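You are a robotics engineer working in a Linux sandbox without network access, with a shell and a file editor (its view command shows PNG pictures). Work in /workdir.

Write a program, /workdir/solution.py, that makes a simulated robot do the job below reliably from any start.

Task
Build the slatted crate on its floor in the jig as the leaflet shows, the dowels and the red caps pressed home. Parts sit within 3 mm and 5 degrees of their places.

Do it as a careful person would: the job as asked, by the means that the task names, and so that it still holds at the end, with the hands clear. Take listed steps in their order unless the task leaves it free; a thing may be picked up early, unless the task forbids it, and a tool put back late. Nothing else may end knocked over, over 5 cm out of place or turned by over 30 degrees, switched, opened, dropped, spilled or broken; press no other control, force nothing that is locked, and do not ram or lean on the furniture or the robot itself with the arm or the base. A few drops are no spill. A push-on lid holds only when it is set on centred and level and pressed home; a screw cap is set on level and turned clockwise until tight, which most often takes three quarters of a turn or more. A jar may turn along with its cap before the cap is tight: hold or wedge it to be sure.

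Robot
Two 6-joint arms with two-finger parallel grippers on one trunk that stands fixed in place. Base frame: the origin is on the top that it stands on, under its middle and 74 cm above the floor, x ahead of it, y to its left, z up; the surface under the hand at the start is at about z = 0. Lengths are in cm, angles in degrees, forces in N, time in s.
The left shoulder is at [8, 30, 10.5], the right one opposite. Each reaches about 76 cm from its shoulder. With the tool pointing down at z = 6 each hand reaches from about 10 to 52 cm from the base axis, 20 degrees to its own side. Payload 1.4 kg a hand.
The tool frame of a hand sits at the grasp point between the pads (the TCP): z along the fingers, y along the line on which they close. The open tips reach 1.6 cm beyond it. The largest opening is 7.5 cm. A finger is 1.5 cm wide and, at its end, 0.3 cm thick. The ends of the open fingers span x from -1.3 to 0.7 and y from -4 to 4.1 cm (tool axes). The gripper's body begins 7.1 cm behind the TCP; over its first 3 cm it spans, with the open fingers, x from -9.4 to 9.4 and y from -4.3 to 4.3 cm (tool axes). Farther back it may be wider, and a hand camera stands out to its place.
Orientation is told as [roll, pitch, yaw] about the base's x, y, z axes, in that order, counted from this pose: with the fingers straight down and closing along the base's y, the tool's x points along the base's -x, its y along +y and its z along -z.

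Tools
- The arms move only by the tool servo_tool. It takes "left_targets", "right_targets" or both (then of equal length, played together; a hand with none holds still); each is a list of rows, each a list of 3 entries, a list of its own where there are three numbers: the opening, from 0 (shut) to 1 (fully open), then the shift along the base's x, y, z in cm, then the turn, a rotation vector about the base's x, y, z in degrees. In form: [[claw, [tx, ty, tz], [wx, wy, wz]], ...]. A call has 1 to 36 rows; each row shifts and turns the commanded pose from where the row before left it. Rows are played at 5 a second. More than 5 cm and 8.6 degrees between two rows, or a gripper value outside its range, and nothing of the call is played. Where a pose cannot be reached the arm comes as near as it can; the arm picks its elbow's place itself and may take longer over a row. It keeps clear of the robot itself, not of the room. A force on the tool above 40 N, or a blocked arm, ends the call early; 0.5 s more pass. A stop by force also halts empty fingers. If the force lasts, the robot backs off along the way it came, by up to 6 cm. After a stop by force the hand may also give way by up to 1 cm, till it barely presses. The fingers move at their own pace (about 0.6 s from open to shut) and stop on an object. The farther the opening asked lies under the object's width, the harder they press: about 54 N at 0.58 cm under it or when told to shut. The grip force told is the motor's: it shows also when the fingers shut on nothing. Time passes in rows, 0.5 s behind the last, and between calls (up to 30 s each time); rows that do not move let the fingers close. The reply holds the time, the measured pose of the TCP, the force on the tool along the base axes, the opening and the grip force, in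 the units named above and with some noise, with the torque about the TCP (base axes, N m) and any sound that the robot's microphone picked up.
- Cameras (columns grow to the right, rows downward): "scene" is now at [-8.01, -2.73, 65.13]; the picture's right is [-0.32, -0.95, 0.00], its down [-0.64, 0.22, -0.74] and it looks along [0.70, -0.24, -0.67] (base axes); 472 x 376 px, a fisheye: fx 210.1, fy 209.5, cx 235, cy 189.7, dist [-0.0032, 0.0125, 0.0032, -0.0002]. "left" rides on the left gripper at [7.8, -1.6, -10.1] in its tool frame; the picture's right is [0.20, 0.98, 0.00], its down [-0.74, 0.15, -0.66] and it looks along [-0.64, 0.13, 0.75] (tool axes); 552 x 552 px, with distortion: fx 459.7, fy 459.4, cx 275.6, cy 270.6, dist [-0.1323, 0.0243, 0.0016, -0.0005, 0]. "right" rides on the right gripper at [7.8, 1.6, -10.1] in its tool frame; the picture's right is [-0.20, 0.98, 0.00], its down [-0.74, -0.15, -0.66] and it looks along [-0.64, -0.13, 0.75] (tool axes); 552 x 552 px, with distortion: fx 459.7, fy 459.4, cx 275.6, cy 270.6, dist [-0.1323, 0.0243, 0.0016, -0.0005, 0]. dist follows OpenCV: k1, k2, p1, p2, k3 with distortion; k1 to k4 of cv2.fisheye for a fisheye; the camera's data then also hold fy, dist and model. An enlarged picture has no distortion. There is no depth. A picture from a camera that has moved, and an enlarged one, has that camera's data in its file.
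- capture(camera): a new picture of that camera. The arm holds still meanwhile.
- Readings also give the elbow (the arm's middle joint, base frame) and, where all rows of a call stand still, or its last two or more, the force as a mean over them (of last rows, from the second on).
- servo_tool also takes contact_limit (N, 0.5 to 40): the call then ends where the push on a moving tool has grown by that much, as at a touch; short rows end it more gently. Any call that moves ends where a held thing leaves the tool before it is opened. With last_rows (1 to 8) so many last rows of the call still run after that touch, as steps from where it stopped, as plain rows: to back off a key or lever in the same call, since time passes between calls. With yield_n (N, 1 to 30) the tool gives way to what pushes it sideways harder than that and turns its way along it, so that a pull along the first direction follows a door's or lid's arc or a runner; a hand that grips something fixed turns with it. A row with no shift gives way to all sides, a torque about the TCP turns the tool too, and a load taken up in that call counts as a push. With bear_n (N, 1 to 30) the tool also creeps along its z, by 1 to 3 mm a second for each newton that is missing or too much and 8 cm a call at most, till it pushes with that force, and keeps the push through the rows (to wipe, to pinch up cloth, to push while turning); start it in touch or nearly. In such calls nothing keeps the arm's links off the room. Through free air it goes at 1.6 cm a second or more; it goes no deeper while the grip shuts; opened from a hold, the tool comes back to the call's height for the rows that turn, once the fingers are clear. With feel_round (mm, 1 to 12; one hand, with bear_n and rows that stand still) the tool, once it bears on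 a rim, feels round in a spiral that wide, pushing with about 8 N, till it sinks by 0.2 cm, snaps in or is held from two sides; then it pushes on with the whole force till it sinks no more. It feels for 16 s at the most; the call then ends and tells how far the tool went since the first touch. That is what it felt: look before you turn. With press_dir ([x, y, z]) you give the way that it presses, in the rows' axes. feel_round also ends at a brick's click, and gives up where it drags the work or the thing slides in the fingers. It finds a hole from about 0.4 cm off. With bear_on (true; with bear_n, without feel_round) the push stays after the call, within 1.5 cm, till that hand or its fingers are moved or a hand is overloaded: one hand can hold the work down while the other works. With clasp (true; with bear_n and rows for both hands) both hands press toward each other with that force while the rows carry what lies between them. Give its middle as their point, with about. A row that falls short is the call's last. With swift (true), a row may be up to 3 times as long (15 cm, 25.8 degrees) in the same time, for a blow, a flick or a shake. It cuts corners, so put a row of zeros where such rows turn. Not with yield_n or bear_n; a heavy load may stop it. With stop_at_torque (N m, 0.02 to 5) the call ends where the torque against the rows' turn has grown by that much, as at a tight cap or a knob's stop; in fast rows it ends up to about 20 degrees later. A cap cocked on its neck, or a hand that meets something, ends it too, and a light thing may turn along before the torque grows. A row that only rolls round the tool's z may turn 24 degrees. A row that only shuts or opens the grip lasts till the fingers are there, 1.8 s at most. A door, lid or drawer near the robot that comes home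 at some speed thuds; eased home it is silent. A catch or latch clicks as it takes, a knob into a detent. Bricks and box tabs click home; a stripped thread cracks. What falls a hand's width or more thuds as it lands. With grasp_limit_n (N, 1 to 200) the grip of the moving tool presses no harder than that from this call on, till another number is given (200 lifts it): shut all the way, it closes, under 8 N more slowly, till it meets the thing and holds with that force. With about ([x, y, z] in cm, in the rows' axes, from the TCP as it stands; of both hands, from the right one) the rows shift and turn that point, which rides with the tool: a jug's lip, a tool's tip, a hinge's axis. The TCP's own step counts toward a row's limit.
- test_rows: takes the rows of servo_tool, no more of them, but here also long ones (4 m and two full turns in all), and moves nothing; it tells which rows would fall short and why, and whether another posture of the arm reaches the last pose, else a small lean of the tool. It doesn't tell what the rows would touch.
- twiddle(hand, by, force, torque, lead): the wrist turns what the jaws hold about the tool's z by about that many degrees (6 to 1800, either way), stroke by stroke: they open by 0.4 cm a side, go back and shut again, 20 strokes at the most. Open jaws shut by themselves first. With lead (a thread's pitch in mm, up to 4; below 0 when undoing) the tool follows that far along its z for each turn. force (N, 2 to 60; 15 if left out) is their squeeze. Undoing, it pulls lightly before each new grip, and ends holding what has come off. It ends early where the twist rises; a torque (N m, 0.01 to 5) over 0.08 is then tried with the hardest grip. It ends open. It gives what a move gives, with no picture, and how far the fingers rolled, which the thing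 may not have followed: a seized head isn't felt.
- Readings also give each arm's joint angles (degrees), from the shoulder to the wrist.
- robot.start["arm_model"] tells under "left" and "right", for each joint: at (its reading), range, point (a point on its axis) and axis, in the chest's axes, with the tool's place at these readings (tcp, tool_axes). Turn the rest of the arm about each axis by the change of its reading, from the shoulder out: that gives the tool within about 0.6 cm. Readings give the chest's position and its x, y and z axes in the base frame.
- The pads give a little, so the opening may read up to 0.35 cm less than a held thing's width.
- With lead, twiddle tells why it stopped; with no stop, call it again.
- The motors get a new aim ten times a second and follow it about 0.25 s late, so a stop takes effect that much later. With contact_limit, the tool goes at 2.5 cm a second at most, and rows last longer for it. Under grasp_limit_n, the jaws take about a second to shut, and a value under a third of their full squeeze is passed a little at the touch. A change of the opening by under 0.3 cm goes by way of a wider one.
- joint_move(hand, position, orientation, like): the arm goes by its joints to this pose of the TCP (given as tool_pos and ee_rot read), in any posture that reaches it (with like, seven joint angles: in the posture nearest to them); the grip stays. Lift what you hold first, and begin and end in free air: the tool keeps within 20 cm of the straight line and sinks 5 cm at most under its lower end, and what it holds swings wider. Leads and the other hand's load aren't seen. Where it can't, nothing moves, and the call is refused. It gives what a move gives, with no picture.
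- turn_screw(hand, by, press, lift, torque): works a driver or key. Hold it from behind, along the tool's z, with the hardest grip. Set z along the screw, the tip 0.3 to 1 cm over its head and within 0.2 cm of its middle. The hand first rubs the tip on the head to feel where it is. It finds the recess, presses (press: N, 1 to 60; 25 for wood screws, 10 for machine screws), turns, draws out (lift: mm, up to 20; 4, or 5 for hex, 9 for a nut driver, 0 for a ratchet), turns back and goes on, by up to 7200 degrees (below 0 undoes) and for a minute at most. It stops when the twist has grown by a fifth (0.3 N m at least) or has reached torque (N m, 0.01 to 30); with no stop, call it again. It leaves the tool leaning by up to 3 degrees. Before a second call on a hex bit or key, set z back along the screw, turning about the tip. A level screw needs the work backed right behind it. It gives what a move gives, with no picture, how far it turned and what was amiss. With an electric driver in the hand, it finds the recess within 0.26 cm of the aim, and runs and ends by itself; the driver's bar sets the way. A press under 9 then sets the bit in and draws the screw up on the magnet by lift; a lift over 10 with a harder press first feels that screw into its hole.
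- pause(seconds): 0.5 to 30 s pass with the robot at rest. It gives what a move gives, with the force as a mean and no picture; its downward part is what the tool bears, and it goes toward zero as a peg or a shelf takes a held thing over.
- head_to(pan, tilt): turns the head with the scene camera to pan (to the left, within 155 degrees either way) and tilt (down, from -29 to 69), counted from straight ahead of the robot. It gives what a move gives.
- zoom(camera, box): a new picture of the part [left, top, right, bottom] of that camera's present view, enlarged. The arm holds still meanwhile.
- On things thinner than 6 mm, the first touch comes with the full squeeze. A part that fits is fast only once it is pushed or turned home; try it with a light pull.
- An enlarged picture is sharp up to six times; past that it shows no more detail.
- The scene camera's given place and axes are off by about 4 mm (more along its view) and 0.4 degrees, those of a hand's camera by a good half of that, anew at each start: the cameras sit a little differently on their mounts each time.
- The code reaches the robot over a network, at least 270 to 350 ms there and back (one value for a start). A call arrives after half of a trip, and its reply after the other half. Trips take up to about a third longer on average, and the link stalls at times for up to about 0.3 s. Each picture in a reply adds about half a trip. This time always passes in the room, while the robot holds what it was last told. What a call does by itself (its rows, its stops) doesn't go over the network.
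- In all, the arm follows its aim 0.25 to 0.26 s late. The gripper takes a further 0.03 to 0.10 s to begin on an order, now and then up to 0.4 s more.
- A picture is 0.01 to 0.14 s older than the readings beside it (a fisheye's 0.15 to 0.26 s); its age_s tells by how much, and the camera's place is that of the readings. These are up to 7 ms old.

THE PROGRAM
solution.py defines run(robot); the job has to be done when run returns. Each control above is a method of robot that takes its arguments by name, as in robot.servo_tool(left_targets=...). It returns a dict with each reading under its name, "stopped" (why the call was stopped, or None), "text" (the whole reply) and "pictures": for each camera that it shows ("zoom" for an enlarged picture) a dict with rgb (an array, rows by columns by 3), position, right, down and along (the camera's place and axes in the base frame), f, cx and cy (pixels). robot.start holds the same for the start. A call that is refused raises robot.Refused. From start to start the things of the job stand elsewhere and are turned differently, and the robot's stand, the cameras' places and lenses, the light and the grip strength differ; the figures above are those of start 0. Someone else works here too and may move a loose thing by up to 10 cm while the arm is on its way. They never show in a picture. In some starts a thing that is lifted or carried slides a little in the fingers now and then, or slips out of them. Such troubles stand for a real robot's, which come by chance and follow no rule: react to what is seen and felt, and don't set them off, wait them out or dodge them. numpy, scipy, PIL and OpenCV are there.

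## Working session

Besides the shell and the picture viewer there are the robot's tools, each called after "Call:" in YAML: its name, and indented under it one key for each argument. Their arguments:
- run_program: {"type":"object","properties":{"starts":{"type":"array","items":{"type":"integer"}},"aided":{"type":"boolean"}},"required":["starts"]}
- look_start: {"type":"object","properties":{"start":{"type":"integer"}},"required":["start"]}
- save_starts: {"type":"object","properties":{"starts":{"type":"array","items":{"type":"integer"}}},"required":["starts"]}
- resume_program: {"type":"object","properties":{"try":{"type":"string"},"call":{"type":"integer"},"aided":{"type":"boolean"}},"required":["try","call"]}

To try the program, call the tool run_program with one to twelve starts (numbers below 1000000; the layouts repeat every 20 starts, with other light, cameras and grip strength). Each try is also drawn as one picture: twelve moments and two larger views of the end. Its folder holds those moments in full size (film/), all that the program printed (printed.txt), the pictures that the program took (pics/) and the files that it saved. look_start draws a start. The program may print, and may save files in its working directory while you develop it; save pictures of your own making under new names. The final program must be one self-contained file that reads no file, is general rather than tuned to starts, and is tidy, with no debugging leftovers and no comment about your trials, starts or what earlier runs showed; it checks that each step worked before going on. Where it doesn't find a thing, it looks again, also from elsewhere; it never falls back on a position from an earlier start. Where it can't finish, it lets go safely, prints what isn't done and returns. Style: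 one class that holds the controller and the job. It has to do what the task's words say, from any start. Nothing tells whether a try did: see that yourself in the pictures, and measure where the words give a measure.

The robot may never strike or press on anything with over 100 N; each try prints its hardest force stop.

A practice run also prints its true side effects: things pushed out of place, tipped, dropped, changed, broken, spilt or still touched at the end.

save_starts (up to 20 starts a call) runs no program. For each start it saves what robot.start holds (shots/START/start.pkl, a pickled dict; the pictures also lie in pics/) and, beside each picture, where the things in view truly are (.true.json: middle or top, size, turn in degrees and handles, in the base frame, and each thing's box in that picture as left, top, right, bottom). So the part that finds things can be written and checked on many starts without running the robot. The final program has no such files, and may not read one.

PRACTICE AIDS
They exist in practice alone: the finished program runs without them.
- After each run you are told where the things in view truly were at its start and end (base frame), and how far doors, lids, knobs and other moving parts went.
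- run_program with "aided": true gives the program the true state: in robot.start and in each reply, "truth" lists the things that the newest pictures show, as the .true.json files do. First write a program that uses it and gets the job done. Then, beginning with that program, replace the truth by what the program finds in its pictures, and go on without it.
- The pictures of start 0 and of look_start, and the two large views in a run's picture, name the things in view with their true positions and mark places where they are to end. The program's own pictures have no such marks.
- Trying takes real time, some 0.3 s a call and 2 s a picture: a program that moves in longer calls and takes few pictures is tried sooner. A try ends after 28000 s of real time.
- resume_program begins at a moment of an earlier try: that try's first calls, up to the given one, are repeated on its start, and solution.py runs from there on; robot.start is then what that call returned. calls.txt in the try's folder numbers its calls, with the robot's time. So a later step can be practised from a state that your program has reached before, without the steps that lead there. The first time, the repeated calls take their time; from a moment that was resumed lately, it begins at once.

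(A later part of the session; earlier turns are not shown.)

```bash
cd /workdir && cat src/a_geo.py src/b_parts.py
```

```text
"""Builds the slatted crate: four dowels, six layers of slats, four caps.

One Kalman filter holds the errors of the arms and cameras and the poses of all
parts. Each picture corrects it, by fitting the parts' outlines to its edges.
Grasps and paths are planned against that model, and each step is checked by
sight, grip width and sound before the next. Lengths are in cm, angles in radians.
"""
import itertools
import math
from functools import lru_cache
from types import SimpleNamespace as Record

import cv2
import numpy as np
from scipy import ndimage
from scipy.sparse.csgraph import dijkstra
from scipy.spatial import ConvexHull, KDTree
from scipy.spatial.transform import Rotation

DEG = math.pi / 180
EX, EY, EZ = np.eye(3)
ORIGIN = np.zeros(3)


# ---------------------------------------------------------------- poses

def pose(R=np.eye(3), p=(0, 0, 0)):
    T = np.eye(4)
    T[:3, :3], T[:3, 3] = R, p
    return T


def turn(vector):
    return cv2.Rodrigues(np.asarray(vector, float))[0]


def turn_vector(R):
    return Rotation.from_matrix(R).as_rotvec()


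def hinge(axis, angle, p=(0, 0, 0)):
    """The pose at p, turned about the x, y or z axis (0, 1, 2)."""
    T, i, j = np.eye(4), (axis + 1) % 3, (axis + 2) % 3
    T[i, i] = T[j, j] = math.cos(angle)
    T[j, i] = math.sin(angle)
    T[i, j], T[:3, 3] = -T[j, i], p
    return T


def inverse(T):
    return pose(T[:3, :3].T, -T[:3, 3] @ T[:3, :3])


def carry(T, points):
    return np.asarray(points, float) @ T[:3, :3].T + T[:3, 3]


def shifted(T, shift):
    return pose(T[:3, :3], T[:3, 3] + shift)


def small(step):
    """The pose for a shift and a turn vector, given as six numbers."""
    return pose(turn(step[3:]), step[:3])


def as_step(T):
    return np.r_[T[:3, 3], turn_vector(T[:3, :3])]


def straight(A, B, shift=1.0, angle=4 * DEG):
    """Poses from A (left out) to B, in steps of at most this shift and angle."""
    step = as_step(inverse(A) @ B)
    count = int(max(size(step[:3]) / shift, size(step[3:]) / angle)) + 1
    return [A @ small(step * (k + 1) / count) for k in range(count)]


def servo_row(opening, A, B):
    return [opening / FULL_GAP, (B - A)[:3, 3].tolist(), (turn_vector(B[:3, :3] @ A[:3, :3].T) / DEG).tolist()]


def twist_map(T):
    """Takes a small step in the frame T to the same step in T's parent frame."""
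    A = np.zeros((6, 6))
    A[:3, :3] = A[3:, 3:] = T[:3, :3]
    A[:3, 3:] = np.cross(T[:3, 3], T[:3, :3].T).T
    return A


def size(vectors):
    return np.linalg.norm(vectors, axis=-1)


def unit(vectors):
    return vectors / (size(vectors)[..., None] + 1e-12)


def heading(vector):
    return math.atan2(vector[1], vector[0])


def circle(count):
    angles = np.arange(count) * 2 * math.pi / count
    return np.c_[np.cos(angles), np.sin(angles), np.zeros(count)]


# ---------------------------------------------------------------- solids
# A solid is an array [piece, face, 4] of the planes that bound its convex pieces.

FACES = 8


def corners(low, high):
    return np.array(list(itertools.product(*zip(low, high))), float)


def lattice(low, high, spacing):
    axes = [np.linspace(a, b, math.ceil((b - a) / spacing - 1e-6) + 1) for a, b in zip(low, high)]
    return np.stack(np.meshgrid(*axes, indexing="ij"), -1).reshape(-1, 3)


def block(low, high, *cuts):
    """A box, less what lies beyond the cuts (each a point and an outward direction)."""
    planes = [np.r_[-axis, a] for axis, a in zip(np.eye(3), low)]
    planes += [np.r_[axis, -b] for axis, b in zip(np.eye(3), high)]
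    planes += [np.r_[out, -np.dot(out, point)] / size(out) for point, out in cuts]
    return np.array([planes + planes[:FACES - len(planes)]])


def column(radius, bottom, top):
    sides = np.c_[circle(6), np.full(6, -radius)]
    return np.array([np.r_[sides, [[0, 0, -1, bottom], [0, 0, 1, -top]]]])


def placed(solid, T):
    return solid @ inverse(T)


def beyond(solid, points):
    """How far each point lies outside each plane: [piece, face, point]."""
    flat = solid.reshape(-1, 4)
    return (flat[:, :3] @ points.T + flat[:, 3:]).reshape(len(solid), FACES, len(points))


def clearance(solid, balls):
    """The least gap between a solid and balls (x, y, z, radius)."""
    if not len(balls):
        return 99.0
    return (beyond(solid, balls[:, :3]).max(1).min(0) - balls[:, 3]).min()


def hidden(solid, eye, points, margin=0.0):
    """Which points the solid, grown by the margin, hides from the eye."""
    if len(points) > 1000:
        return np.concatenate([hidden(solid, eye, some, margin) for some in np.array_split(points, len(points) // 500)])
    at_eye, at_point = beyond(solid, eye[None]) - margin, beyond(solid, points) - margin
    between = (at_eye.max((1, 2)) > 0) & ~((at_eye > 0) & (at_point > 0)).any(1).all(1)
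    at_eye, at_point = at_eye[between], at_point[between]
    share = at_eye / (at_eye - at_point + 1e-12)
    enter = np.where(at_eye > 0, np.where(at_point > 0, 2, share), 0).max(1)
    leave = np.where((at_eye <= 0) & (at_point > 0), share, 1).min(1)
    return (enter < leave).any(0)


def grown(solid, margin):
    return solid - np.array([0, 0, 0, margin])


def balls_at(points, radius):
    return np.c_[points, np.broadcast_to(radius, len(points))]


def carry_balls(T, balls):
    return np.c_[carry(T, balls[:, :3]), balls[:, 3]]


# ---------------------------------------------------------------- the arms

SIDE = {"left": 1.0, "right": -1.0}
OTHER = {"left": "right", "right": "left"}
FOOT = {hand: np.array([6.0, 30 * side, 0]) for hand, side in SIDE.items()}
SHOULDER_OUT, SHOULDER_UP = 2.0, 10.5
UPPER_ARM, FOREARM, FOREARM_BEND, WRIST = 26.4, 25.224, 13.76 * DEG, 7.35
FOREARM_END = FOREARM * np.array([-math.sin(FOREARM_BEND), 0, math.cos(FOREARM_BEND)])
TOOL_TIP = np.array([4.4, 0, 16.675])
JOINT_MIN = np.array([-148, -88, 27, -88, 8, -118]) * DEG
JOINT_MAX = np.array([173, 118, 165, 88, 172, 118]) * DEG
STIFFNESS = np.array([250, 370, 370, 12.5, 10, 6]) * 100.0        # N cm per radian
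FRICTION_LAG = np.array([0.06, 0.18, 0.09, 0.39, 0.38, 0.48]) * DEG
FULL_GAP = 7.5
POINT_DOWN = np.diag([-1.0, 1.0, -1.0, 1.0])
CAMERA_MOUNT = {
    "left": small(np.r_[7.82, -1.61, -10.03, np.array([-34.36, -27.95, 74.66]) * DEG]),
    "right": small(np.r_[7.82, 1.61, -10.03, np.array([-29.51, -36.24, 96.78]) * DEG]),
}
LINK_SOLIDS = [
    block((-4, -4.5, -10.5), (5.5, 4.5, 4)),
    block((-3.3, -3.5, -3), (3.3, 3.5, 29.7)),
    np.r_[block((-9.2, -4.8, -3.5), (3.4, 4.8, 9), ((3.4, 0, 1.5), (1, 0, 1)), ((-9.2, 0, 4), (-1, 0, -1))),
          block((-9, -3.4, 6), (-3, 3.4, 27.5))],
    np.r_[block((-3.2, -3.8, -3.2), (3.2, 3.8, 4.5)), block((-8.3, -3.2, 2), (-2.5, 3.2, 10.4))],
]
PALM_SOLID = np.r_[
    block((-9.7, -4.5, -9.2), (0.8, 4.5, -6.3)),
    placed(column(2.9, -20, -9), pose(p=(-4.4, 0, 0))),
]
FINGER_SOLID = np.r_[
    block((-7.5, 0, -0.5), (0.65, 0.6, 1.65), ((-0.7, 0, 1.65), (-1, 0, 0.89)), ((0, 0.28, 1.65), (0, 1, 0.15))),
    block((-7.5, 0, -6.3), (0.65, 2, -0.5), ((-0.7, 0, 1.65), (-1, 0, 0.89)), ((0, 0.6, -0.5), (0, 1, 0.29))),
    block((-9.8, 0, -6.3), (-4.5, 2, -3.2), ((-5, 0, -3.2), (-0.38, 0, 1))),
]


def link_poses(arm, q):
    """The frames behind each of the six joints, then the tool's."""
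    side = SIDE[arm.hand]
    steps = [
        arm.parent.T @ hinge(2, -side * q[0], SHOULDER_UP * EZ),
        hinge(1, q[1], (SHOULDER_OUT, 0, 0)),
        hinge(1, q[2], (0, 0, UPPER_ARM)),
        hinge(1, q[3], FOREARM_END),
        hinge(0, -side * (q[4] - math.pi / 2), (0, 0, WRIST)),
        hinge(2, -side * q[5]),
        pose(p=TOOL_TIP),
    ]
    return np.array(list(itertools.accumulate(steps, np.matmul)))


def tool_pose(arm, q):
    return link_poses(arm, q)[6]


def joint_twists(arm, links):
    """The step of the tool, in the base frame, per radian of each joint."""
    side = SIDE[arm.hand]
    axes = links[range(6), :3, [2, 1, 1, 1, 0, 2]] * np.array([[-side], [1], [1], [1], [-side], [-side]])
    return np.r_[np.cross(links[:6, :3, 3], axes).T, axes.T]


def levers(arm, links, point):
    """The torque on each joint per newton that pushes down on the point."""
    twists = joint_twists(arm, links)
    return -(twists[2] + twists[3] * point[1] - twists[4] * point[0])


def joints_for(arm, T):
    """The joint angles for a tool pose; None beyond the arm's length."""
    side, foot = SIDE[arm.hand], arm.parent.T
    R = foot[:3, :3].T @ T[:3, :3]
    x, y, z = (T[:3, 3] - foot[:3, 3]) @ foot[:3, :3] - R @ TOOL_TIP
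    swing = math.atan2(y, x)
    R = hinge(2, -swing)[:3, :3] @ R
    pitch = math.atan2(R[0, 2], R[2, 2]) % (2 * math.pi)
    R = hinge(1, -pitch)[:3, :3] @ R
    out = math.hypot(x, y) - SHOULDER_OUT - WRIST * math.sin(pitch)
    up = z - SHOULDER_UP - WRIST * math.cos(pitch)
    cosine = (out * out + up * up - UPPER_ARM ** 2 - FOREARM ** 2) / (2 * UPPER_ARM * FOREARM)
    if abs(cosine) >= 1:
        return None
    elbow = math.acos(cosine)
    shoulder = math.atan2(out, up) - math.atan2(FOREARM * math.sin(elbow), UPPER_ARM + FOREARM * cosine)
    elbow += FOREARM_BEND
    return np.array([-side * swing, shoulder, elbow, pitch - shoulder - elbow,
                     math.pi / 2 - side * math.atan2(-R[1, 2], R[2, 2]), -side * math.atan2(-R[0, 1], R[0, 0])])


def joint_room(arm, q):
    """The angle that is left to the nearest joint stop."""
    return min((q - arm.offset - JOINT_MIN).min(), (JOINT_MAX + arm.offset - q).min())


def within_stops(arm, q, margin):
    return q.clip(JOINT_MIN + arm.offset + margin, JOINT_MAX + arm.offset - margin)


def reaching(arm, q, point, target):
    """The posture with the same wrist that takes a point of the tool frame to a target close by."""
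    for _ in range(2):
        links = link_poses(arm, q)
        twists, here = joint_twists(arm, links)[:, :3], carry(links[6], point)
        q = q + np.r_[np.linalg.solve(twists[:3] + np.cross(twists[3:].T, here).T, target - here), 0, 0, 0]
    return q


def eased(arm, q):
    """The posture kept off the joints' stops, with the fingertips in the same place."""
    return reaching(arm, within_stops(arm, q, DEG), EZ, carry(tool_pose(arm, q), EZ))


def aimed(p, yaw, pitch=0.0, roll=0.0):
    """A tool pose: fingers down, their tips then pitched toward the yaw's heading."""
    return hinge(2, yaw, p) @ hinge(0, roll) @ hinge(1, -pitch) @ POINT_DOWN


@lru_cache(maxsize=None)
def gripper(hand, gap):
    """The hand's solid in the tool frame, and the points of it that can lie lowest."""
    side = -SIDE[hand]
    finger = placed(FINGER_SOLID, pose(p=(0, gap / 2, 0)))
    camera = corners((-1.35, -1.35, -2.7), (1.35, 1.35, 0.05))
    strut = placed(block((1, -0.6, -12.7), (12.5, 0.6, -10.7)), hinge(2, side * 0.137, (-4.4, 0, 0)))
    solid = np.r_[finger, finger * [1, -1, 1, 1], PALM_SOLID, strut,
                  placed(block(camera[0], camera[-1]), CAMERA_MOUNT[hand])]
    tips = corners((-0.7, -gap / 2 - 0.28, 1.65), (0.65, gap / 2 + 0.28, 1.65))[::2]
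    wide = max(4.5, gap / 2 + 2)
    bulges = np.r_[corners((-9.8, -wide, -9.2), (0.8, wide, -5.1)), carry(CAMERA_MOUNT[hand], camera)]
    return Record(solid=solid, tips=tips, bulges=bulges)


def arm_solid(links):
    return np.concatenate([placed(solid, T) for solid, T in zip(LINK_SOLIDS, links)])


def arm_balls(arm, links):
    """Balls that cover an arm: five for its upper arm, then the rest."""
    spans = [(1, (0, 0, 0), (0, 0, 21), 5, 3.7), (2, (0, 0, 0), (-6, 0, 6), 3, 5.5),
             (2, (-6, 0, 10), (-6, 0, 24.5), 5, 4.2), (3, (-6, 0, 7), (0, 0, 7), 3, 4),
             (6, (-4.4, 0, -14), (-4.4, 0, -8), 3, 4), (6, (-7.5, 0, -7), (-1.5, 0, -7), 3, 5.5),
             (6, (-2, 0, -3), (0, 0, 0), 2, 4), (6, (1, 0, -11.5), (8.6, -1.8 * SIDE[arm.hand], -11), 3, 2.3)]
    return np.concatenate([balls_at(carry(links[k], np.linspace(a, b, n)), r) for k, a, b, n, r in spans])


def own_balls(links):
    """Balls that cover the upper arm and the elbow, which the arm's own hand can meet."""
    return np.r_[balls_at(carry(links[1], np.outer(np.arange(0, 26, 3.5), EZ)), 3.3),
                 balls_at(carry(links[2], np.outer((0.1, 0.3, 0.5), FOREARM_END)), 4.0)]


@lru_cache(maxsize=None)
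def stand_balls():
    """Balls that cover the arms' base plates and the mast of the scene camera."""
    plates = [lattice((-2.7, -9, 1), (2.7, 9, 1), 1.4) + foot for foot in FOOT.values()]
    columns = [lattice((0, 0, 3), (0, 0, 7), 2) + foot for foot in FOOT.values()]
    return np.r_[balls_at(np.concatenate(plates + [circle(20) * 4.3 + EZ]), 1.1),
                 balls_at(np.concatenate(columns + [np.linspace((0, 0, 3), (-13, 0, 60), 20)]), 3.6)]


# ---------------------------------------------------------------- the kit
# A bar's frame is in the middle of its slat, x along it. The floor's is between
# its four holes, level with their mouths. Dowels and caps have theirs at the foot.

SLAT_HALF_WIDTH, SLAT_THICK = 1.2, 1.6
DOWEL_LENGTH, DOWEL_RADIUS, DOWEL_DEPTH = 12.4, 0.5, 1.6
CAP_HEIGHT, CAP_RADIUS, CAP_DEPTH = 2.1, 1.2, 1.2
SNAP_TRAVEL, HOLE_PLAY = 0.4, 0.05
FLOOR_TOP, RACK_FOOT, RACK_TOP = 2.8, 0.6, 3.2
DOWEL_TOP = DOWEL_LENGTH - DOWEL_DEPTH
SOCKETS = np.array([[6.0, 10, 0], [6, -10, 0], [-6, 10, 0], [-6, -10, 0]])
LONG_SIDES, SHORT_SIDES = [[0, 1], [2, 3]], [[0, 2], [1, 3]]
EDGE_ROUNDING = np.array([[0.01, 0.01, 0.09], [-0.01, -0.01, -0.01]])
LAYERS = ["long", "short", "green", "short", "long", "handle"]


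def leaflet():
    """The places of the parts, in the order in which they are fitted."""
    steps = [("dowel", [socket], 0.0, -DOWEL_DEPTH) for socket in range(len(SOCKETS))]
    for layer, kind in enumerate(LAYERS):
        steps += [(kind, side, DOWEL_TOP, layer * SLAT_THICK) for side in (SHORT_SIDES if layer % 2 else LONG_SIDES)]
    steps += [("cap", [socket], DOWEL_TOP, DOWEL_TOP - CAP_DEPTH) for socket in range(len(SOCKETS))]
    return [Record(kind=kind, sockets=at, mouth=mouth, level=level, part=None) for kind, at, mouth, level in steps]


def edge_marks(a, b, spacing=0.7, inset=0.25, most=22):
    """Points along an edge, short of its ends, each with the edge's direction."""
    a, b = np.array(a, float), np.array(b, float)
    along = unit(b - a)
    count = int(np.clip(size(b - a) / spacing, 4, most))
    return np.c_[np.linspace(a + inset * along, b - inset * along, count), np.tile(along, (count, 1))]


def box_balls(low, high):
    """Points along a box's edges, and balls that fill it."""
    low, high = np.array(low, float), np.array(high, float)
    points = lattice(low, high, 0.81)
    on_edge = (np.isclose(points, low) | np.isclose(points, high)).sum(1) > 1
    radius = (high - low).min() / 2
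    return np.r_[balls_at(points[on_edge], 0.0), balls_at(lattice(low + radius, high - radius, 1.5), radius)]


def box_shape(name, colour, boxes, holes=(), reach=0.0, plain=()):
    """A part made of boxes; holes are (centre, radius, 1 in a top face or -1 in a bottom face)."""
    edges = []
    for low, high in boxes:
        span = np.array([low, high]) + EDGE_ROUNDING
        for axis, first, second in itertools.product(range(3), (0, 1), (0, 1)):
            u, v = (axis + 1) % 3, (axis + 2) % 3
            ends = span.copy()
            ends[:, u], ends[:, v] = span[first, u], span[second, v]
            normals = np.eye(3)[[u, v]] * [[2 * first - 1], [2 * second - 1]]
            edges.append(Record(marks=edge_marks(*ends), normals=normals, widths=(span[1] - span[0])[[v, u]]))
    boxes = list(boxes) + list(plain)
    label = name if len(boxes) > 1 else name + " slat"
    return Record(name=name, label=label, colour=colour, edges=edges, holes=holes, rings=None, reach=reach,
                  solid=np.concatenate([block(*box) for box in boxes]),
                  hull=np.concatenate([corners(*box) for box in boxes]),
                  balls=np.concatenate([box_balls(*box) for box in boxes]))


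def bar_shape(name, colour, reach, extra=(), plain=()):
    half = np.array([reach + 2, SLAT_HALF_WIDTH, SLAT_THICK / 2])
    holes = [(np.array([end * reach, 0, face * half[2]]), 0.54, face) for face in (1, -1) for end in (1, -1)]
    return box_shape(name, colour, [(-half, half), *extra], holes, reach, plain)


def round_shape(name, colour, profile):
    """A turned part, from its radius at each height."""
    rings = np.concatenate([circle(32) * radius + height * EZ for height, radius in profile])
    top, radius = np.max(profile, 0)
    if top > 4 * radius:
        balls = balls_at(lattice((0, 0, 0.4), (0, 0, top - 0.4), 0.4), radius)
    else:
        balls = balls_at(np.r_[rings[::2], rings[::4] * [0.5, 0.5, 1], [[0, 0, 0], [0, 0, top]]], 0.0)
    return Record(name=name, label=name, colour=colour, edges=[], holes=(), rings=rings, reach=0.0,
                  solid=column(radius, 0, top), hull=rings[::4], balls=balls)


BATTENS = [((-8, y - 1.2, -1.6), (8, y + 1.2, 0)) for y in (-10, 10)]
SHAPES = {shape.name: shape for shape in [
    bar_shape("long", "wood", 10.0),
    bar_shape("green", "green", 10.0),
    bar_shape("short", "wood", 6.0),
    bar_shape("handle", "brown", 6.0, [((-4, -0.7, 2.6), (4, 0.7, 3.8))],
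              [((-4, -0.7, 0.8), (-2.8, 0.7, 2.6)), ((2.8, -0.7, 0.8), (4, 0.7, 2.6))]),
    round_shape("dowel", "wood", [(0, 0.39), (0.11, DOWEL_RADIUS), (12.29, DOWEL_RADIUS), (DOWEL_LENGTH, 0.39)]),
    round_shape("cap", "red", [(0, CAP_RADIUS), (1.5, CAP_RADIUS), (CAP_HEIGHT, 0.6)]),
    box_shape("floor", "wood", BATTENS, [(socket, 0.52, 1) for socket in SOCKETS],
              plain=[((-8, -12, -2.2), (8, 12, -1.62))]),
]}
JIG_BOXES = [((-10.2, -14.2, -2.8), (10.2, 14.2, -2.25)),
             ((8.2, -8.8, -2.2), (9.8, 8.8, -0.9)), ((-9.8, -8.8, -2.2), (-8.2, 8.8, -0.9)),
             ((-4.5, 12.2, -2.2), (4.5, 13.8, -0.9)), ((-4.5, -13.8, -2.2), (4.5, -12.2, -0.9))]
RACK_BOX, RACK_HOLES = ((-9.6, -1.8, 0), (9.6, 1.8, RACK_TOP)), np.array([-7.5, -2.5, 2.5, 7.5])
FINGER_OUTLINE = [(-1.91, 0, 0), (-0.49, 0, 1.54), (0.62, 0, 1.54), (0.62, 0.28, 1.54), (0.62, 0.55, 0)]


def finger_outline():
    """The edges of the open fingers that their own camera sees against the room."""
    line = np.array(FINGER_OUTLINE) + FULL_GAP / 2 * EY
    return [edge_marks(a * flip, b * flip, 0.25, 0.08)
            for flip in ([1, 1, 1], [1, -1, 1]) for a, b in zip(line, line[1:])]


def outline(shape, eye, focal):
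    """The edges of a part that face the eye (in the part's frame), each as rows of point and direction."""
    if shape.rings is not None:
        return round_outline(shape.rings, eye)
    lines = []
    for edge in shape.edges:
        sight = eye - edge.marks[:, :3]
        pixels = sight @ edge.normals.T * edge.widths * focal / (sight ** 2).sum(1, keepdims=True)
        narrow, wide = pixels.min(1), pixels.max(1)
        lines.append(edge.marks[(wide > 3) & ((narrow < 0) | (narrow > 3.5))])
    for centre, radius, face in shape.holes:
        if unit(eye - centre)[2] * face > 0.3:
            lines.append(np.c_[centre + radius * circle(16), np.cross(EZ, circle(16))])
    return lines


def round_outline(rings, eye):
    sight = unit(rings.mean(0) - eye)
    across = unit(np.cross(sight, EZ + 1e-3 * EX))
    rays = rings - eye
    flat = rays @ np.array([across, np.cross(sight, across)]).T / (rays @ sight)[:, None]
    rim = rings[ConvexHull(flat).vertices]
    lines, ends = [], []
    for a, b in zip(rim, np.roll(rim, -1, 0)):
        if size(b - a) > 1:
            lines.append(edge_marks(a, b, 0.26, 0.15, 46))
        else:
            ends.append(np.r_[(a + b) / 2, unit(b - a)])
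    ends = np.array(ends)
    upper = ends[:, 2] > rings[:, 2].max() / 2
    return lines + [ends[upper], ends[~upper]]
```

```bash
cd /workdir && cat src/c_vis.py src/d_map.py
```

```text
# ---------------------------------------------------------------- cameras and edges

OPPONENT = np.array([[1 / 3, 1 / 3, 1 / 3], [0.7, -0.7, 0], [0.4, 0.4, -0.8]], np.float32)


def make_view(picture):
    axes = np.array([picture["right"], picture["down"], picture["along"]]).T
    told = pose(Rotation.from_matrix(axes).as_matrix(), picture["position"])
    return Record(rgb=np.asarray(picture["rgb"], np.uint8), cache={}, told=told, T=told,
                  focal=np.array([picture["f"], picture.get("fy", picture["f"])], float),
                  centre=np.array([picture["cx"], picture["cy"]], float),
                  model=picture.get("model"), dist=picture.get("dist"))


def tones_of(view):
    """The picture as brightness and two colour contrasts."""
    if "tones" not in view.cache:
        view.cache["tones"] = cv2.GaussianBlur(cv2.transform(view.rgb.astype(np.float32), OPPONENT), (0, 0), 0.7)
    return view.cache["tones"]


def pixels(view, rays):
    """Where points, given in the camera's frame, fall in the picture."""
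    k = view.dist
    if view.model == "fisheye":
        angle = np.arctan2(size(rays[..., :2]), rays[..., 2])[..., None]
        flat = unit(rays[..., :2]) * angle * np.polyval([k[3], k[2], k[1], k[0], 1], angle ** 2)
    else:
        flat = rays[..., :2] / np.maximum(rays[..., 2:], 1e-3)
        if view.model:
            x, y = flat[..., :1], flat[..., 1:]
            square = np.minimum(x * x + y * y, 4)
            flat = flat * (1 + square * (k[0] + square * (k[1] + square * k[4])) + 2 * (k[2] * y + k[3] * x))
            flat = flat + square * [k[3], k[2]]
    return flat * view.focal + view.centre


def project(view, points):
    return pixels(view, carry(inverse(view.T), points))


def in_frame(view, uv, border=3):
    return ((uv > border) & (uv < np.array(view.rgb.shape[1::-1]) - 1 - border)).all(-1)


def sample(image, uv):
    uv = np.clip(uv, -1e4, 1e4).astype(np.float32)
    return cv2.remap(image, uv, None, cv2.INTER_LINEAR, borderMode=cv2.BORDER_REPLICATE)


def edge_worth(step, brightness):
    """From 0 to 1: how clear a step in tone across two pixels is."""
    contrast = np.maximum(step / (brightness + 25) - 0.02, 0)
    return contrast / (contrast + 0.06)


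def edge_field(view, blur):
    """Edge strength with its doubled direction, smeared out for a coarse search."""
    if 0 not in view.cache:
        gx, gy = (cv2.Sobel(tones_of(view), -1, *order) / 4 for order in ((1, 0), (0, 1)))
        field = np.dstack([(gx * gx - gy * gy).sum(2), 2 * (gx * gy).sum(2)])
        view.cache[0] = unit(field) * edge_worth(np.sqrt(size(field)), tones_of(view)[..., 0])[..., None] ** 2
    if blur not in view.cache:
        view.cache[blur] = cv2.GaussianBlur(view.cache[0], (0, 0), blur) * (math.hypot(blur, 1.5) / 1.5)
    return view.cache[blur]


def linearise(view, Y, marks):
    """Pixels of the marks at pose Y, their edges' normals, and their motion per step of Y."""
    R = Y[:3, :3]
    rays = carry(Y, marks[:, :3])
    uv = pixels(view, rays + 0.01 * np.r_[[[0, 0, 0]], R.T][:, None])
    slide = (uv[1:] - uv[0]).transpose(1, 2, 0) / 0.01
    along = unit(np.einsum("nij,nj->ni", slide, marks[:, 3:6]))
    return uv[0], along[:, ::-1] * [1, -1], np.concatenate([slide, np.cross(marks[:, None, :3], slide)], 2)


def nearest_edges(view, uv, normals, spread):
    """For each mark the offset of the likeliest edge along its normal, and that edge's worth."""
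    offsets = np.arange(-2.5 * spread - 2, 2.5 * spread + 2.1, 0.5)
    lines = uv[:, None] + offsets[:, None] * normals[:, None]
    along = (normals[:, ::-1] * [1.2, -1.2])[:, None]
    tones = (sample(tones_of(view), lines + along) + sample(tones_of(view), lines - along)) / 2
    steps = size(tones[:, 4:] - tones[:, :-4])
    before, here, after = steps[:, :-2], steps[:, 1:-1], steps[:, 2:]
    worth = edge_worth(here, tones[:, 3:-3, 0]) * ((here >= before) & (here > after))
    offsets = offsets[3:-3]
    best = np.arange(len(uv)), (worth * np.exp(-0.5 * (offsets / spread) ** 2)).argmax(1)
    bend = np.maximum(2 * here[best] - before[best] - after[best], 1e-3)
    return offsets[best[1]] + np.clip((after[best] - before[best]) / bend, -1, 1) / 4, worth[best]


def refine(view, Y, prior, marks, step, spreads):
    """Pulls the marks onto the picture's edges, from the pose Y plus a step."""
    line = marks[:, 6].astype(int)
    for spread in spreads:
        uv, normals, motion = linearise(view, Y @ small(step), marks)
        offset, worth = nearest_edges(view, uv, normals, spread)
        worth = worth * in_frame(view, uv)
        rows = np.einsum("ni,nij->nj", normals, motion)
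        target = offset + rows @ step
        shared = 0.3 ** 2 + (0.012 * size(rows[:, :3])) ** 2
        trust = worth / (0.4 ** 2 + shared * np.bincount(line, worth)[line] / 2)
        for scale in (spread, spread * 0.6):
            agree = 1 / (1 + ((target - rows @ step) / scale) ** 2) ** 2
            weighted = rows.T * trust * agree
            step = np.linalg.solve(weighted @ rows + prior, weighted @ target)
    hits = worth * np.exp(-0.5 * ((target - rows @ step) / 0.9) ** 2)
    root = np.sqrt(trust * agree)
    return Record(step=step, rows=rows * root[:, None], target=target * root, hits=hits, marks=marks,
                  support=hits.mean(), surprise=step @ prior @ step)


def fit_outline(view, Y, covariance, marks_at):
    """Fits an outline whose pose in the camera's frame is about Y. None if too little of it shows."""
    marks = marks_at(Y)
    if len(marks) < 12:
        return None
    covariance = covariance + 1e-9 * np.eye(6)
    prior = np.linalg.inv(covariance)
    uv, normals, motion = linearise(view, Y, marks)
    rows = np.einsum("ni,nij->nj", normals, motion)
    doubt = math.sqrt(((rows @ covariance) * rows).sum(1).max())
    blur = int(np.clip(round(doubt / 5), 1, 7))
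    starts = [np.zeros(6)]
    if doubt > 1.5:
        draws = np.random.default_rng(0).normal(0, 1.3, (int(np.clip(150 * doubt, 400, 4000)), 6))
        steps = draws @ np.linalg.cholesky(covariance).T
        some = slice(None, None, len(marks) // 100 + 1)
        facing = np.c_[normals[some, 0] ** 2 - normals[some, 1] ** 2, 2 * normals[some].prod(1)]
        spots = uv[some] + (steps @ motion[some].reshape(-1, 6).T).reshape(len(steps), -1, 2)
        score = np.clip((sample(edge_field(view, blur), spots) * facing).sum(2), 0, 1).mean(1)
        moves = steps @ rows[some].T
        for _ in range(3 if doubt < 6 else 7):
            best = score.argmax()
            starts.append(steps[best])
            score[np.abs(moves - moves[best]).max(1) < 2 + 2 * blur] = -1
    spreads = [s for s in (10, 6, 3.5) if s < 2.5 * blur] + [2, 1.3]
    fit = max((refine(view, Y, prior, marks, start, spreads) for start in starts),
              key=lambda fit: fit.support - 0.008 * fit.surprise)
    marks = marks_at(Y @ small(fit.step)) if doubt > 1.5 else marks
    return refine(view, Y, prior, marks, fit.step, [1.3, 1.3]) if len(marks) >= 12 else None


def ends_agree(shape, fit):
    """False if a bar's fit rests on its sides alone while one of its ends should be in view."""
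    crosswise = np.abs(fit.marks[:, 3]) < 0.8
    ends = [fit.hits[crosswise & (end * fit.marks[:, 0] > shape.reach - 1)] for end in (1, -1)]
    return not shape.reach or all(len(hits) < 14 or hits.mean() > 0.2 for hits in ends)


def shown_marks(view, Y, lines, screen):
    """Point, direction and line number of each mark that is in the picture and not behind the screen."""
    marks = np.concatenate([np.c_[line, np.full(len(line), k)] for k, line in enumerate(lines)])
    marks = marks[in_frame(view, pixels(view, carry(Y, marks[:, :3])))]
    return marks[~hidden(screen, np.zeros(3), carry(Y, marks[:, :3]))]


# ---------------------------------------------------------------- the chart of the table
# A chart is a grid over the table, level with the tops of lying slats. Each cell holds
# its tint in the newest picture, and the tint of all that came nearest to the table's.

CELL = 0.15
CHART_LOW, CHART_HIGH = np.array([-15.0, -99]), np.array([75.0, 99])


def tint(rgb):
    """Warmth (red against blue), greenness and brightness, all as logarithms."""
    red, green, blue = np.moveaxis(np.log(rgb + np.float32(6)), -1, 0)
    return np.stack([red - blue, 2 * green - red - blue, green], -1)


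def table_tint(views):
    """The tint of the table, the coolest wide surface in these pictures."""
    tints = []
    for view in views:
        points = lattice((0, -70, 0), (66, 70, 0), 2.0)
        uv = project(view, points)
        shown = in_frame(view, uv)
        uv = uv[shown][~hidden(view.screen, view.T[:3, 3], points[shown])]
        tints += list(tint(sample(view.rgb, uv[None])[0])) if len(uv) else []
    tints = np.array(tints)
    return np.median(tints[tints[:, 0] < np.percentile(tints[:, 0], 15) + 0.25], 0)


def tint_off_table(view, rgb):
    """Tint counted from the table's; what is nearly overexposed gets back the warmth it lost."""
    return tint(rgb) - view.camera.table + np.clip(rgb[..., :1] / 25 - 9, 0, 1) * [0.3, 0, 0]


def has_colour(tints, colour):
    warm, green, bright = np.moveaxis(tints, -1, 0)
    if colour == "table":
        return (warm < 0.27) & (np.abs(green) < 0.3)
    if colour == "paper":
        return (warm + bright / 2 > 0.33) & (warm < 0.7) & (np.abs(green) < 0.2)
    if colour == "wood":
        return (warm + np.clip(bright, 0, 0.4) / 3 > 0.33) & (np.abs(green - 0.15) < 0.3) & (warm - green - bright < 0.8)
    if colour == "green":
        return green > 0.42
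    if colour == "brown":
        return (warm > 0.6) & (green > -0.3 * warm) & (green < 0.3) & (warm - green - bright > 0.8)
    return (warm > 0.8) & (green < -0.3 * warm)


def new_chart():
    grid = np.zeros(np.round((CHART_HIGH - CHART_LOW) / CELL).astype(int), np.float32)
    unseen = np.dstack([grid + np.nan] * 3)
    return Record(tint=unseen, barest=unseen.copy(), holes=grid, rods=grid.copy())


def cell_points(cells, height=0.0):
    return np.concatenate([CHART_LOW + CELL * cells, np.full(cells.shape[:-1] + (1,), height)], -1)


def read_chart(layer, points):
    cells = np.clip(np.round((points[..., :2] - CHART_LOW) / CELL).astype(int), 0, np.array(layer.shape[:2]) - 1)
    return layer[cells[..., 0], cells[..., 1]]


def disc(radius):
    return cv2.getStructuringElement(cv2.MORPH_ELLIPSE, (2 * round(radius / CELL) + 1,) * 2)


def hole_score(grey):
    """How well a slat's hole, dark in a lighter face, fits at each cell."""
    grey = cv2.GaussianBlur(np.log(grey + 8), (0, 0), 0.7)
    gx, gy = cv2.Sobel(grey, -1, 1, 0) / 8, cv2.Sobel(grey, -1, 0, 1) / 8
    norm = np.hypot(gx, gy) + 0.035
    y, x = np.mgrid[-6:7, -6:7].astype(np.float32)
    radius = np.hypot(x, y) + 1e-6
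    ring = np.exp(-0.5 * ((radius - 0.5 / CELL) / 0.6) ** 2)
    ring /= ring.sum() * radius
    return cv2.filter2D(gx / norm, -1, ring * x) + cv2.filter2D(gy / norm, -1, ring * y)


def rod_score(view, feet):
    """How well a dowel that stands in the rack fits at each of these places."""
    across = unit(np.cross(feet - view.T[:3, 3], EZ)) * 0.85
    score, left = np.zeros(len(feet)), np.arange(len(feet))
    for height in (12.5, 10.7, 8.9, 7.1, 5.3):
        if not len(left):
            return score * 0
        points = feet[left] + height * EZ
        uv = project(view, np.array([points, points + across[left], points - across[left], feet[left] + 14.2 * EZ]))
        inside = in_frame(view, uv).all(0)
        left, uv = left[inside], np.round(uv[:, inside]).astype(int)
        tones = tones_of(view)[uv[..., 1], uv[..., 0]]
        worth = edge_worth(size(tones[1:] - tones[0]) / 2, tones[0, :, 0]).min(0)
        wooden = has_colour(tint_off_table(view, view.rgb[uv[0, :, 1], uv[0, :, 0]]), "wood")
        score[left] += worth / 5
        left = left[wooden & (worth > 0.15)]
    left = left[~hidden(view.screen, view.T[:3, 3], feet[left] + 13.5 * EZ)]
    return score * np.isin(np.arange(len(feet)), left)


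def add_to_chart(chart, view, screen=()):
    """Enters what a picture shows, leaving out what the robot or the screen hides."""
    eye = view.T[:3, 3]
    coarse = np.stack(np.mgrid[:len(chart.holes):4, :len(chart.holes[0]):4], -1)
    points = cell_points(coarse + 1.5, SLAT_THICK)
    shown = in_frame(view, project(view, points), 6) & (unit(eye - points)[..., 2] > 0.45)
    shown[shown] = ~hidden(np.concatenate([view.screen, *screen]), eye, points[shown], 0.4)
    if not shown.any():
        return
    (a, b), (c, d) = coarse[shown].min(0), coarse[shown].max(0) + 4
    cells = np.stack(np.mgrid[a:c, b:d], -1)
    shown = shown.repeat(4, 0).repeat(4, 1)[a:c, b:d]
    rgb = sample(view.rgb, project(view, cell_points(cells, SLAT_THICK))).astype(np.float32)
    tints = tint_off_table(view, cv2.GaussianBlur(rgb, (0, 0), 1.0))
    barer = shown & ~(size(chart.barest[a:c, b:d, :2]) < size(tints[..., :2]))
    chart.tint[a:c, b:d][shown], chart.barest[a:c, b:d][barer] = tints[shown], tints[barer]
    chart.holes[a:c, b:d] = np.maximum(chart.holes[a:c, b:d], hole_score(rgb.mean(2)) * shown)


def add_rods(chart, view):
    """Enters where a picture may show a dowel that stands in the rack."""
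    feet = cell_points(np.stack(np.mgrid[:len(chart.holes):2, :len(chart.holes[0]):2], -1) + 0.5)
    shown = in_frame(view, project(view, feet + 9 * EZ)) & (unit(view.T[:3, 3] - feet - 13 * EZ)[..., 2] > 0.25)
    score = np.zeros(shown.shape)
    score[shown] = rod_score(view, feet[shown])
    chart.rods += cv2.dilate(score.repeat(2, 0).repeat(2, 1), disc(0.5))
    view.cache.clear()


def chart_holes(chart):
    peaks = (chart.holes == cv2.dilate(chart.holes, disc(1.0))) & (chart.holes > 0.74)
    return cell_points(np.argwhere(peaks))


def chart_bars(chart):
    """Likely slats and handles as (kind, pose), the likeliest first: a hole at the end of a strip of one colour."""
    rays, roundness, found = circle(240), cv2.dilate(chart.holes, disc(0.3)), []
    for hole, kind in itertools.product(chart_holes(chart), ("green", "long", "handle", "short")):
        shape = SHAPES[kind]
        strip = lattice((1, -0.6, 0), (2 * shape.reach - 1, 0.6, 0), 0.6)
        points = hole + rays[:, None] * strip[:, :1] + np.cross(EZ, rays)[:, None] * strip[:, 1:2]
        share = has_colour(read_chart(chart.tint, points), shape.colour).mean(1)
        far_hole = np.clip(read_chart(roundness, hole + 2 * shape.reach * rays) - 0.55, 0, 1)
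        k = (ndimage.gaussian_filter1d(share, 2, mode="wrap") + far_hole).argmax()
        score = share[k] + far_hole[k] + read_chart(chart.holes, hole)
        if score > 1.75 and share[k] > 0.6 and (kind != "short" or far_hole[k] > 0.15):
            centre = hole + shape.reach * rays[k] + SLAT_THICK / 2 * EZ
            found.append((score, kind, hinge(2, heading(rays[k]), centre)))
    return [entry[1:] for entry in sorted(found, key=lambda entry: -entry[0])]


def chart_floor(chart):
    """The floor's pose: four holes at the corners of a board."""
    holes = chart_holes(chart)
    for a, b in itertools.permutations(holes, 2):
        if abs(size(b - a) - 20.4) < 0.8:
            T = hinge(2, heading(b - a) - math.pi / 2, (a + b) / 2) @ pose(p=(6.1, 0, 0))
            miss = size(carry(T, 1.02 * SOCKETS)[:, None] - holes).min(1)
            board = read_chart(chart.tint, carry(T, lattice((-5, -7, 0), (5, 7, 0), 1.0)))
            if miss.max() < 0.9 and has_colour(board, "table").mean() < 0.2:
                return shifted(T, FLOOR_TOP * EZ)
    return None


def blobs(mask, thinnest):
    """The points of each patch of a mask, without its parts that are thinner than this."""
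    mask = cv2.morphologyEx(mask.astype(np.uint8), cv2.MORPH_OPEN, disc(thinnest / 2))
    labels = ndimage.label(mask)[0]
    return [cell_points(np.argwhere(labels[box] == k + 1) + [box[0].start, box[1].start])
            for k, box in enumerate(ndimage.find_objects(labels))]


def chart_caps(chart):
    """The caps, as (kind, pose): red patches of their size with the table round them."""
    found = []
    for points in blobs(has_colour(chart.tint, "red"), 1.0):
        centre = points.mean(0)
        around = has_colour(read_chart(chart.tint, centre + 2.9 * circle(24)), "table").mean()
        if 1.8 < len(points) * CELL ** 2 < 12 and size(points - centre).max() < 2.7 and around > 0.3:
            found.append(("cap", pose(p=centre)))
    return found


def chart_rack(chart):
    """The likeliest pose of the rack: four rods in a row."""
    rods = cv2.GaussianBlur(chart.rods, (0, 0), 2)
    peaks = cell_points(np.argwhere((rods == cv2.dilate(rods, disc(1.5))) & (rods > 0.2)))
    best, T = 0.0, None
    for peak, hole in itertools.product(peaks, RACK_HOLES[:2]):
        rows = peak + circle(180)[:, None] * (RACK_HOLES - hole)[:, None]
        scores = np.sqrt(read_chart(rods, rows)).sum(1)
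        k = scores.argmax()
        if scores[k] > best:
            best, T = scores[k], hinge(2, 2 * k * DEG, rows[k].mean(0))
    return T


def chart_clutter(chart):
    """Low balls on what lies on the table or borders it."""
    table = has_colour(chart.barest, "table")
    other = cv2.erode((~np.isnan(chart.barest[..., 0]) & ~table).astype(np.uint8), disc(0.6))[::8, ::8] > 0
    other &= ndimage.distance_transform_edt(~table[::8, ::8]) < 9
    return balls_at(cell_points(8 * np.argwhere(other), 2.8), 0.8)


def chart_leaflets(chart):
    """Balls on the sloping front of each sheet that stands on the table and hides the rest of it."""
    paper = has_colour(chart.tint, "paper")
    table = cv2.morphologyEx((has_colour(chart.tint, "table") & ~paper).astype(np.uint8), cv2.MORPH_OPEN, disc(0.45))
    slope = lattice((0, 0, 0), (16, 0, 24), 2.0)
    slope = slope[slope[:, 0] + slope[:, 2] / 2 < 16] @ [[1, 0, 0], [0, 1, 0], [0.5, 0, 1]] + 2 * EX
    run, fronts = round(12 / CELL), []
    for y in range(0, paper.shape[1], 13):
        for x in np.flatnonzero(ndimage.binary_opening(paper[:-run, y], iterations=3)):
            if table[:x, y].sum() > run and paper[x:x + run, y].mean() > 0.3 and table[x:, y].mean() < 0.1:
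                fronts.append(cell_points(np.array([x, y])))
                break
    filling = [np.linspace(a, b, 8) for a, b in zip(fronts, fronts[1:]) if 3 < b[1] - a[1] < 17]
    fronts = np.concatenate([np.reshape(fronts, (-1, 3))] + filling)
    fronts[:, 0] = [np.median(fronts[np.abs(fronts[:, 1] - y) < 25, 0]) for y in fronts[:, 1]]
    return balls_at((fronts[:, None] + slope).reshape(-1, 3), 1.0)


# ---------------------------------------------------------------- parts that have fallen

def colour_votes(view, colour, points, solids, covered):
    """For each point: 1 if it shows this colour where bare table was, -2 if it shows another, else about 0."""
    eye, uv = view.T[:3, 3], project(view, points)
    shown = in_frame(view, uv)
    shown[shown] = ~hidden(np.r_[view.screen, solids], eye, points[shown])
    mask = has_colour(tint_off_table(view, cv2.GaussianBlur(view.rgb, (0, 0), 1.0)), colour)
    coloured = shown.copy()
    coloured[shown] = mask[tuple(np.round(uv[shown]).astype(int).T[::-1])]
    rays = points[coloured] - eye
    behind = eye - rays * eye[2] / np.minimum(rays[:, 2:], -1)
    bare = covered.query(behind[:, :2].clip((-4, -90), (66, 90)))[0] > 1.5
    votes = -2.0 * shown
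    votes[coloured] = 0.15 + 0.85 * (bare & ~hidden(solids, eye, behind))
    return votes


def likely_axes(votes, shape):
    """The middles and directions, in a grid of half centimetres, of the rods that gather most votes."""
    chance, cells = np.random.default_rng(0), np.argwhere(votes > 0.45 * max(votes.max(), 1))
    if len(cells) < 2:
        return []
    span = np.ptp(shape.hull, axis=0).max()
    rod = np.linspace(1 - span, span - 1, round(span) + 1)[:, None]
    first, second = cells[chance.integers(len(cells), size=(2, 6000))] + chance.uniform(-0.5, 0.5, (2, 6000, 3))
    middles, axes = (first + second) / 2, unit(first - second)
    smooth = ndimage.gaussian_filter(votes, 0.4 * np.ptp(shape.hull[:, 1]), mode="nearest")

    def gathered(middles, axes):
        points = middles[:, None] + rod * axes[:, None]
        return ndimage.map_coordinates(smooth, points.T, order=1, mode="grid-constant", cval=-2).mean(0)

    scores, found = gathered(middles, axes), []
    for _ in range(3):
        middle, axis = middles[scores.argmax()], axes[scores.argmax()]
        for step in (3, 2, 1, 0.5):
            near = middle + chance.normal(0, step / 2, (400, 3)) + chance.normal(0, step, (400, 1)) * axis
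            turned = unit(axis + chance.normal(0, step / 2 / span, (400, 3)))
            near[0], turned[0] = middle, axis
            best = gathered(near, turned).argmax()
            middle, axis = near[best], turned[best]
        found.append((middle, axis))
        scores[size(np.cross(middles - middle, axis)) < 5] = -99
    return found


def poses_along(shape, middle, axis):
    """The ways in which a part may lie with its length along this axis."""
    slope = hinge(2, heading(axis), middle) @ hinge(1, -math.asin(axis[2]))
    if shape.name == "cap":
        ways = [hinge(2, k * 45 * DEG, middle) @ hinge(1, 90 * DEG) for k in range(8)]
        return [T @ pose(p=-0.9 * EZ) for T in [pose(p=middle), hinge(0, math.pi, middle)] + ways]
    if shape.name == "dowel":
        return [slope @ hinge(1, 90 * DEG) @ pose(p=-DOWEL_LENGTH / 2 * EZ)]
    rolls = (0, -30, 30, -65, 65, -95, 95) if shape.name == "handle" else (0, -30, 30, -60, 60, 90)
    return [slope @ hinge(0, roll * DEG) for roll in rolls]


def tidied(shape, T):
    """Of the poses in which a part looks the same, the most upright one; flat on the table if it is nearly so."""
    if T[2, 2] < 0 and shape.name not in ("handle", "cap"):
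        T = turned_over(shape, T)
    if not shape.reach:
        T = T @ hinge(2, heading(T[2, :2]))
    up = max((*T[:3, :3].T, *-T[:3, :3].T), key=lambda axis: axis[2])
    flat = pose(turn(np.cross(up, EZ)) @ T[:3, :3], T[:3, 3])
    flat = shifted(flat, -carry(flat, shape.hull)[:, 2].min() * EZ)
    return flat if np.abs(carry(flat - T, shape.hull)).max() < 0.35 else T
```

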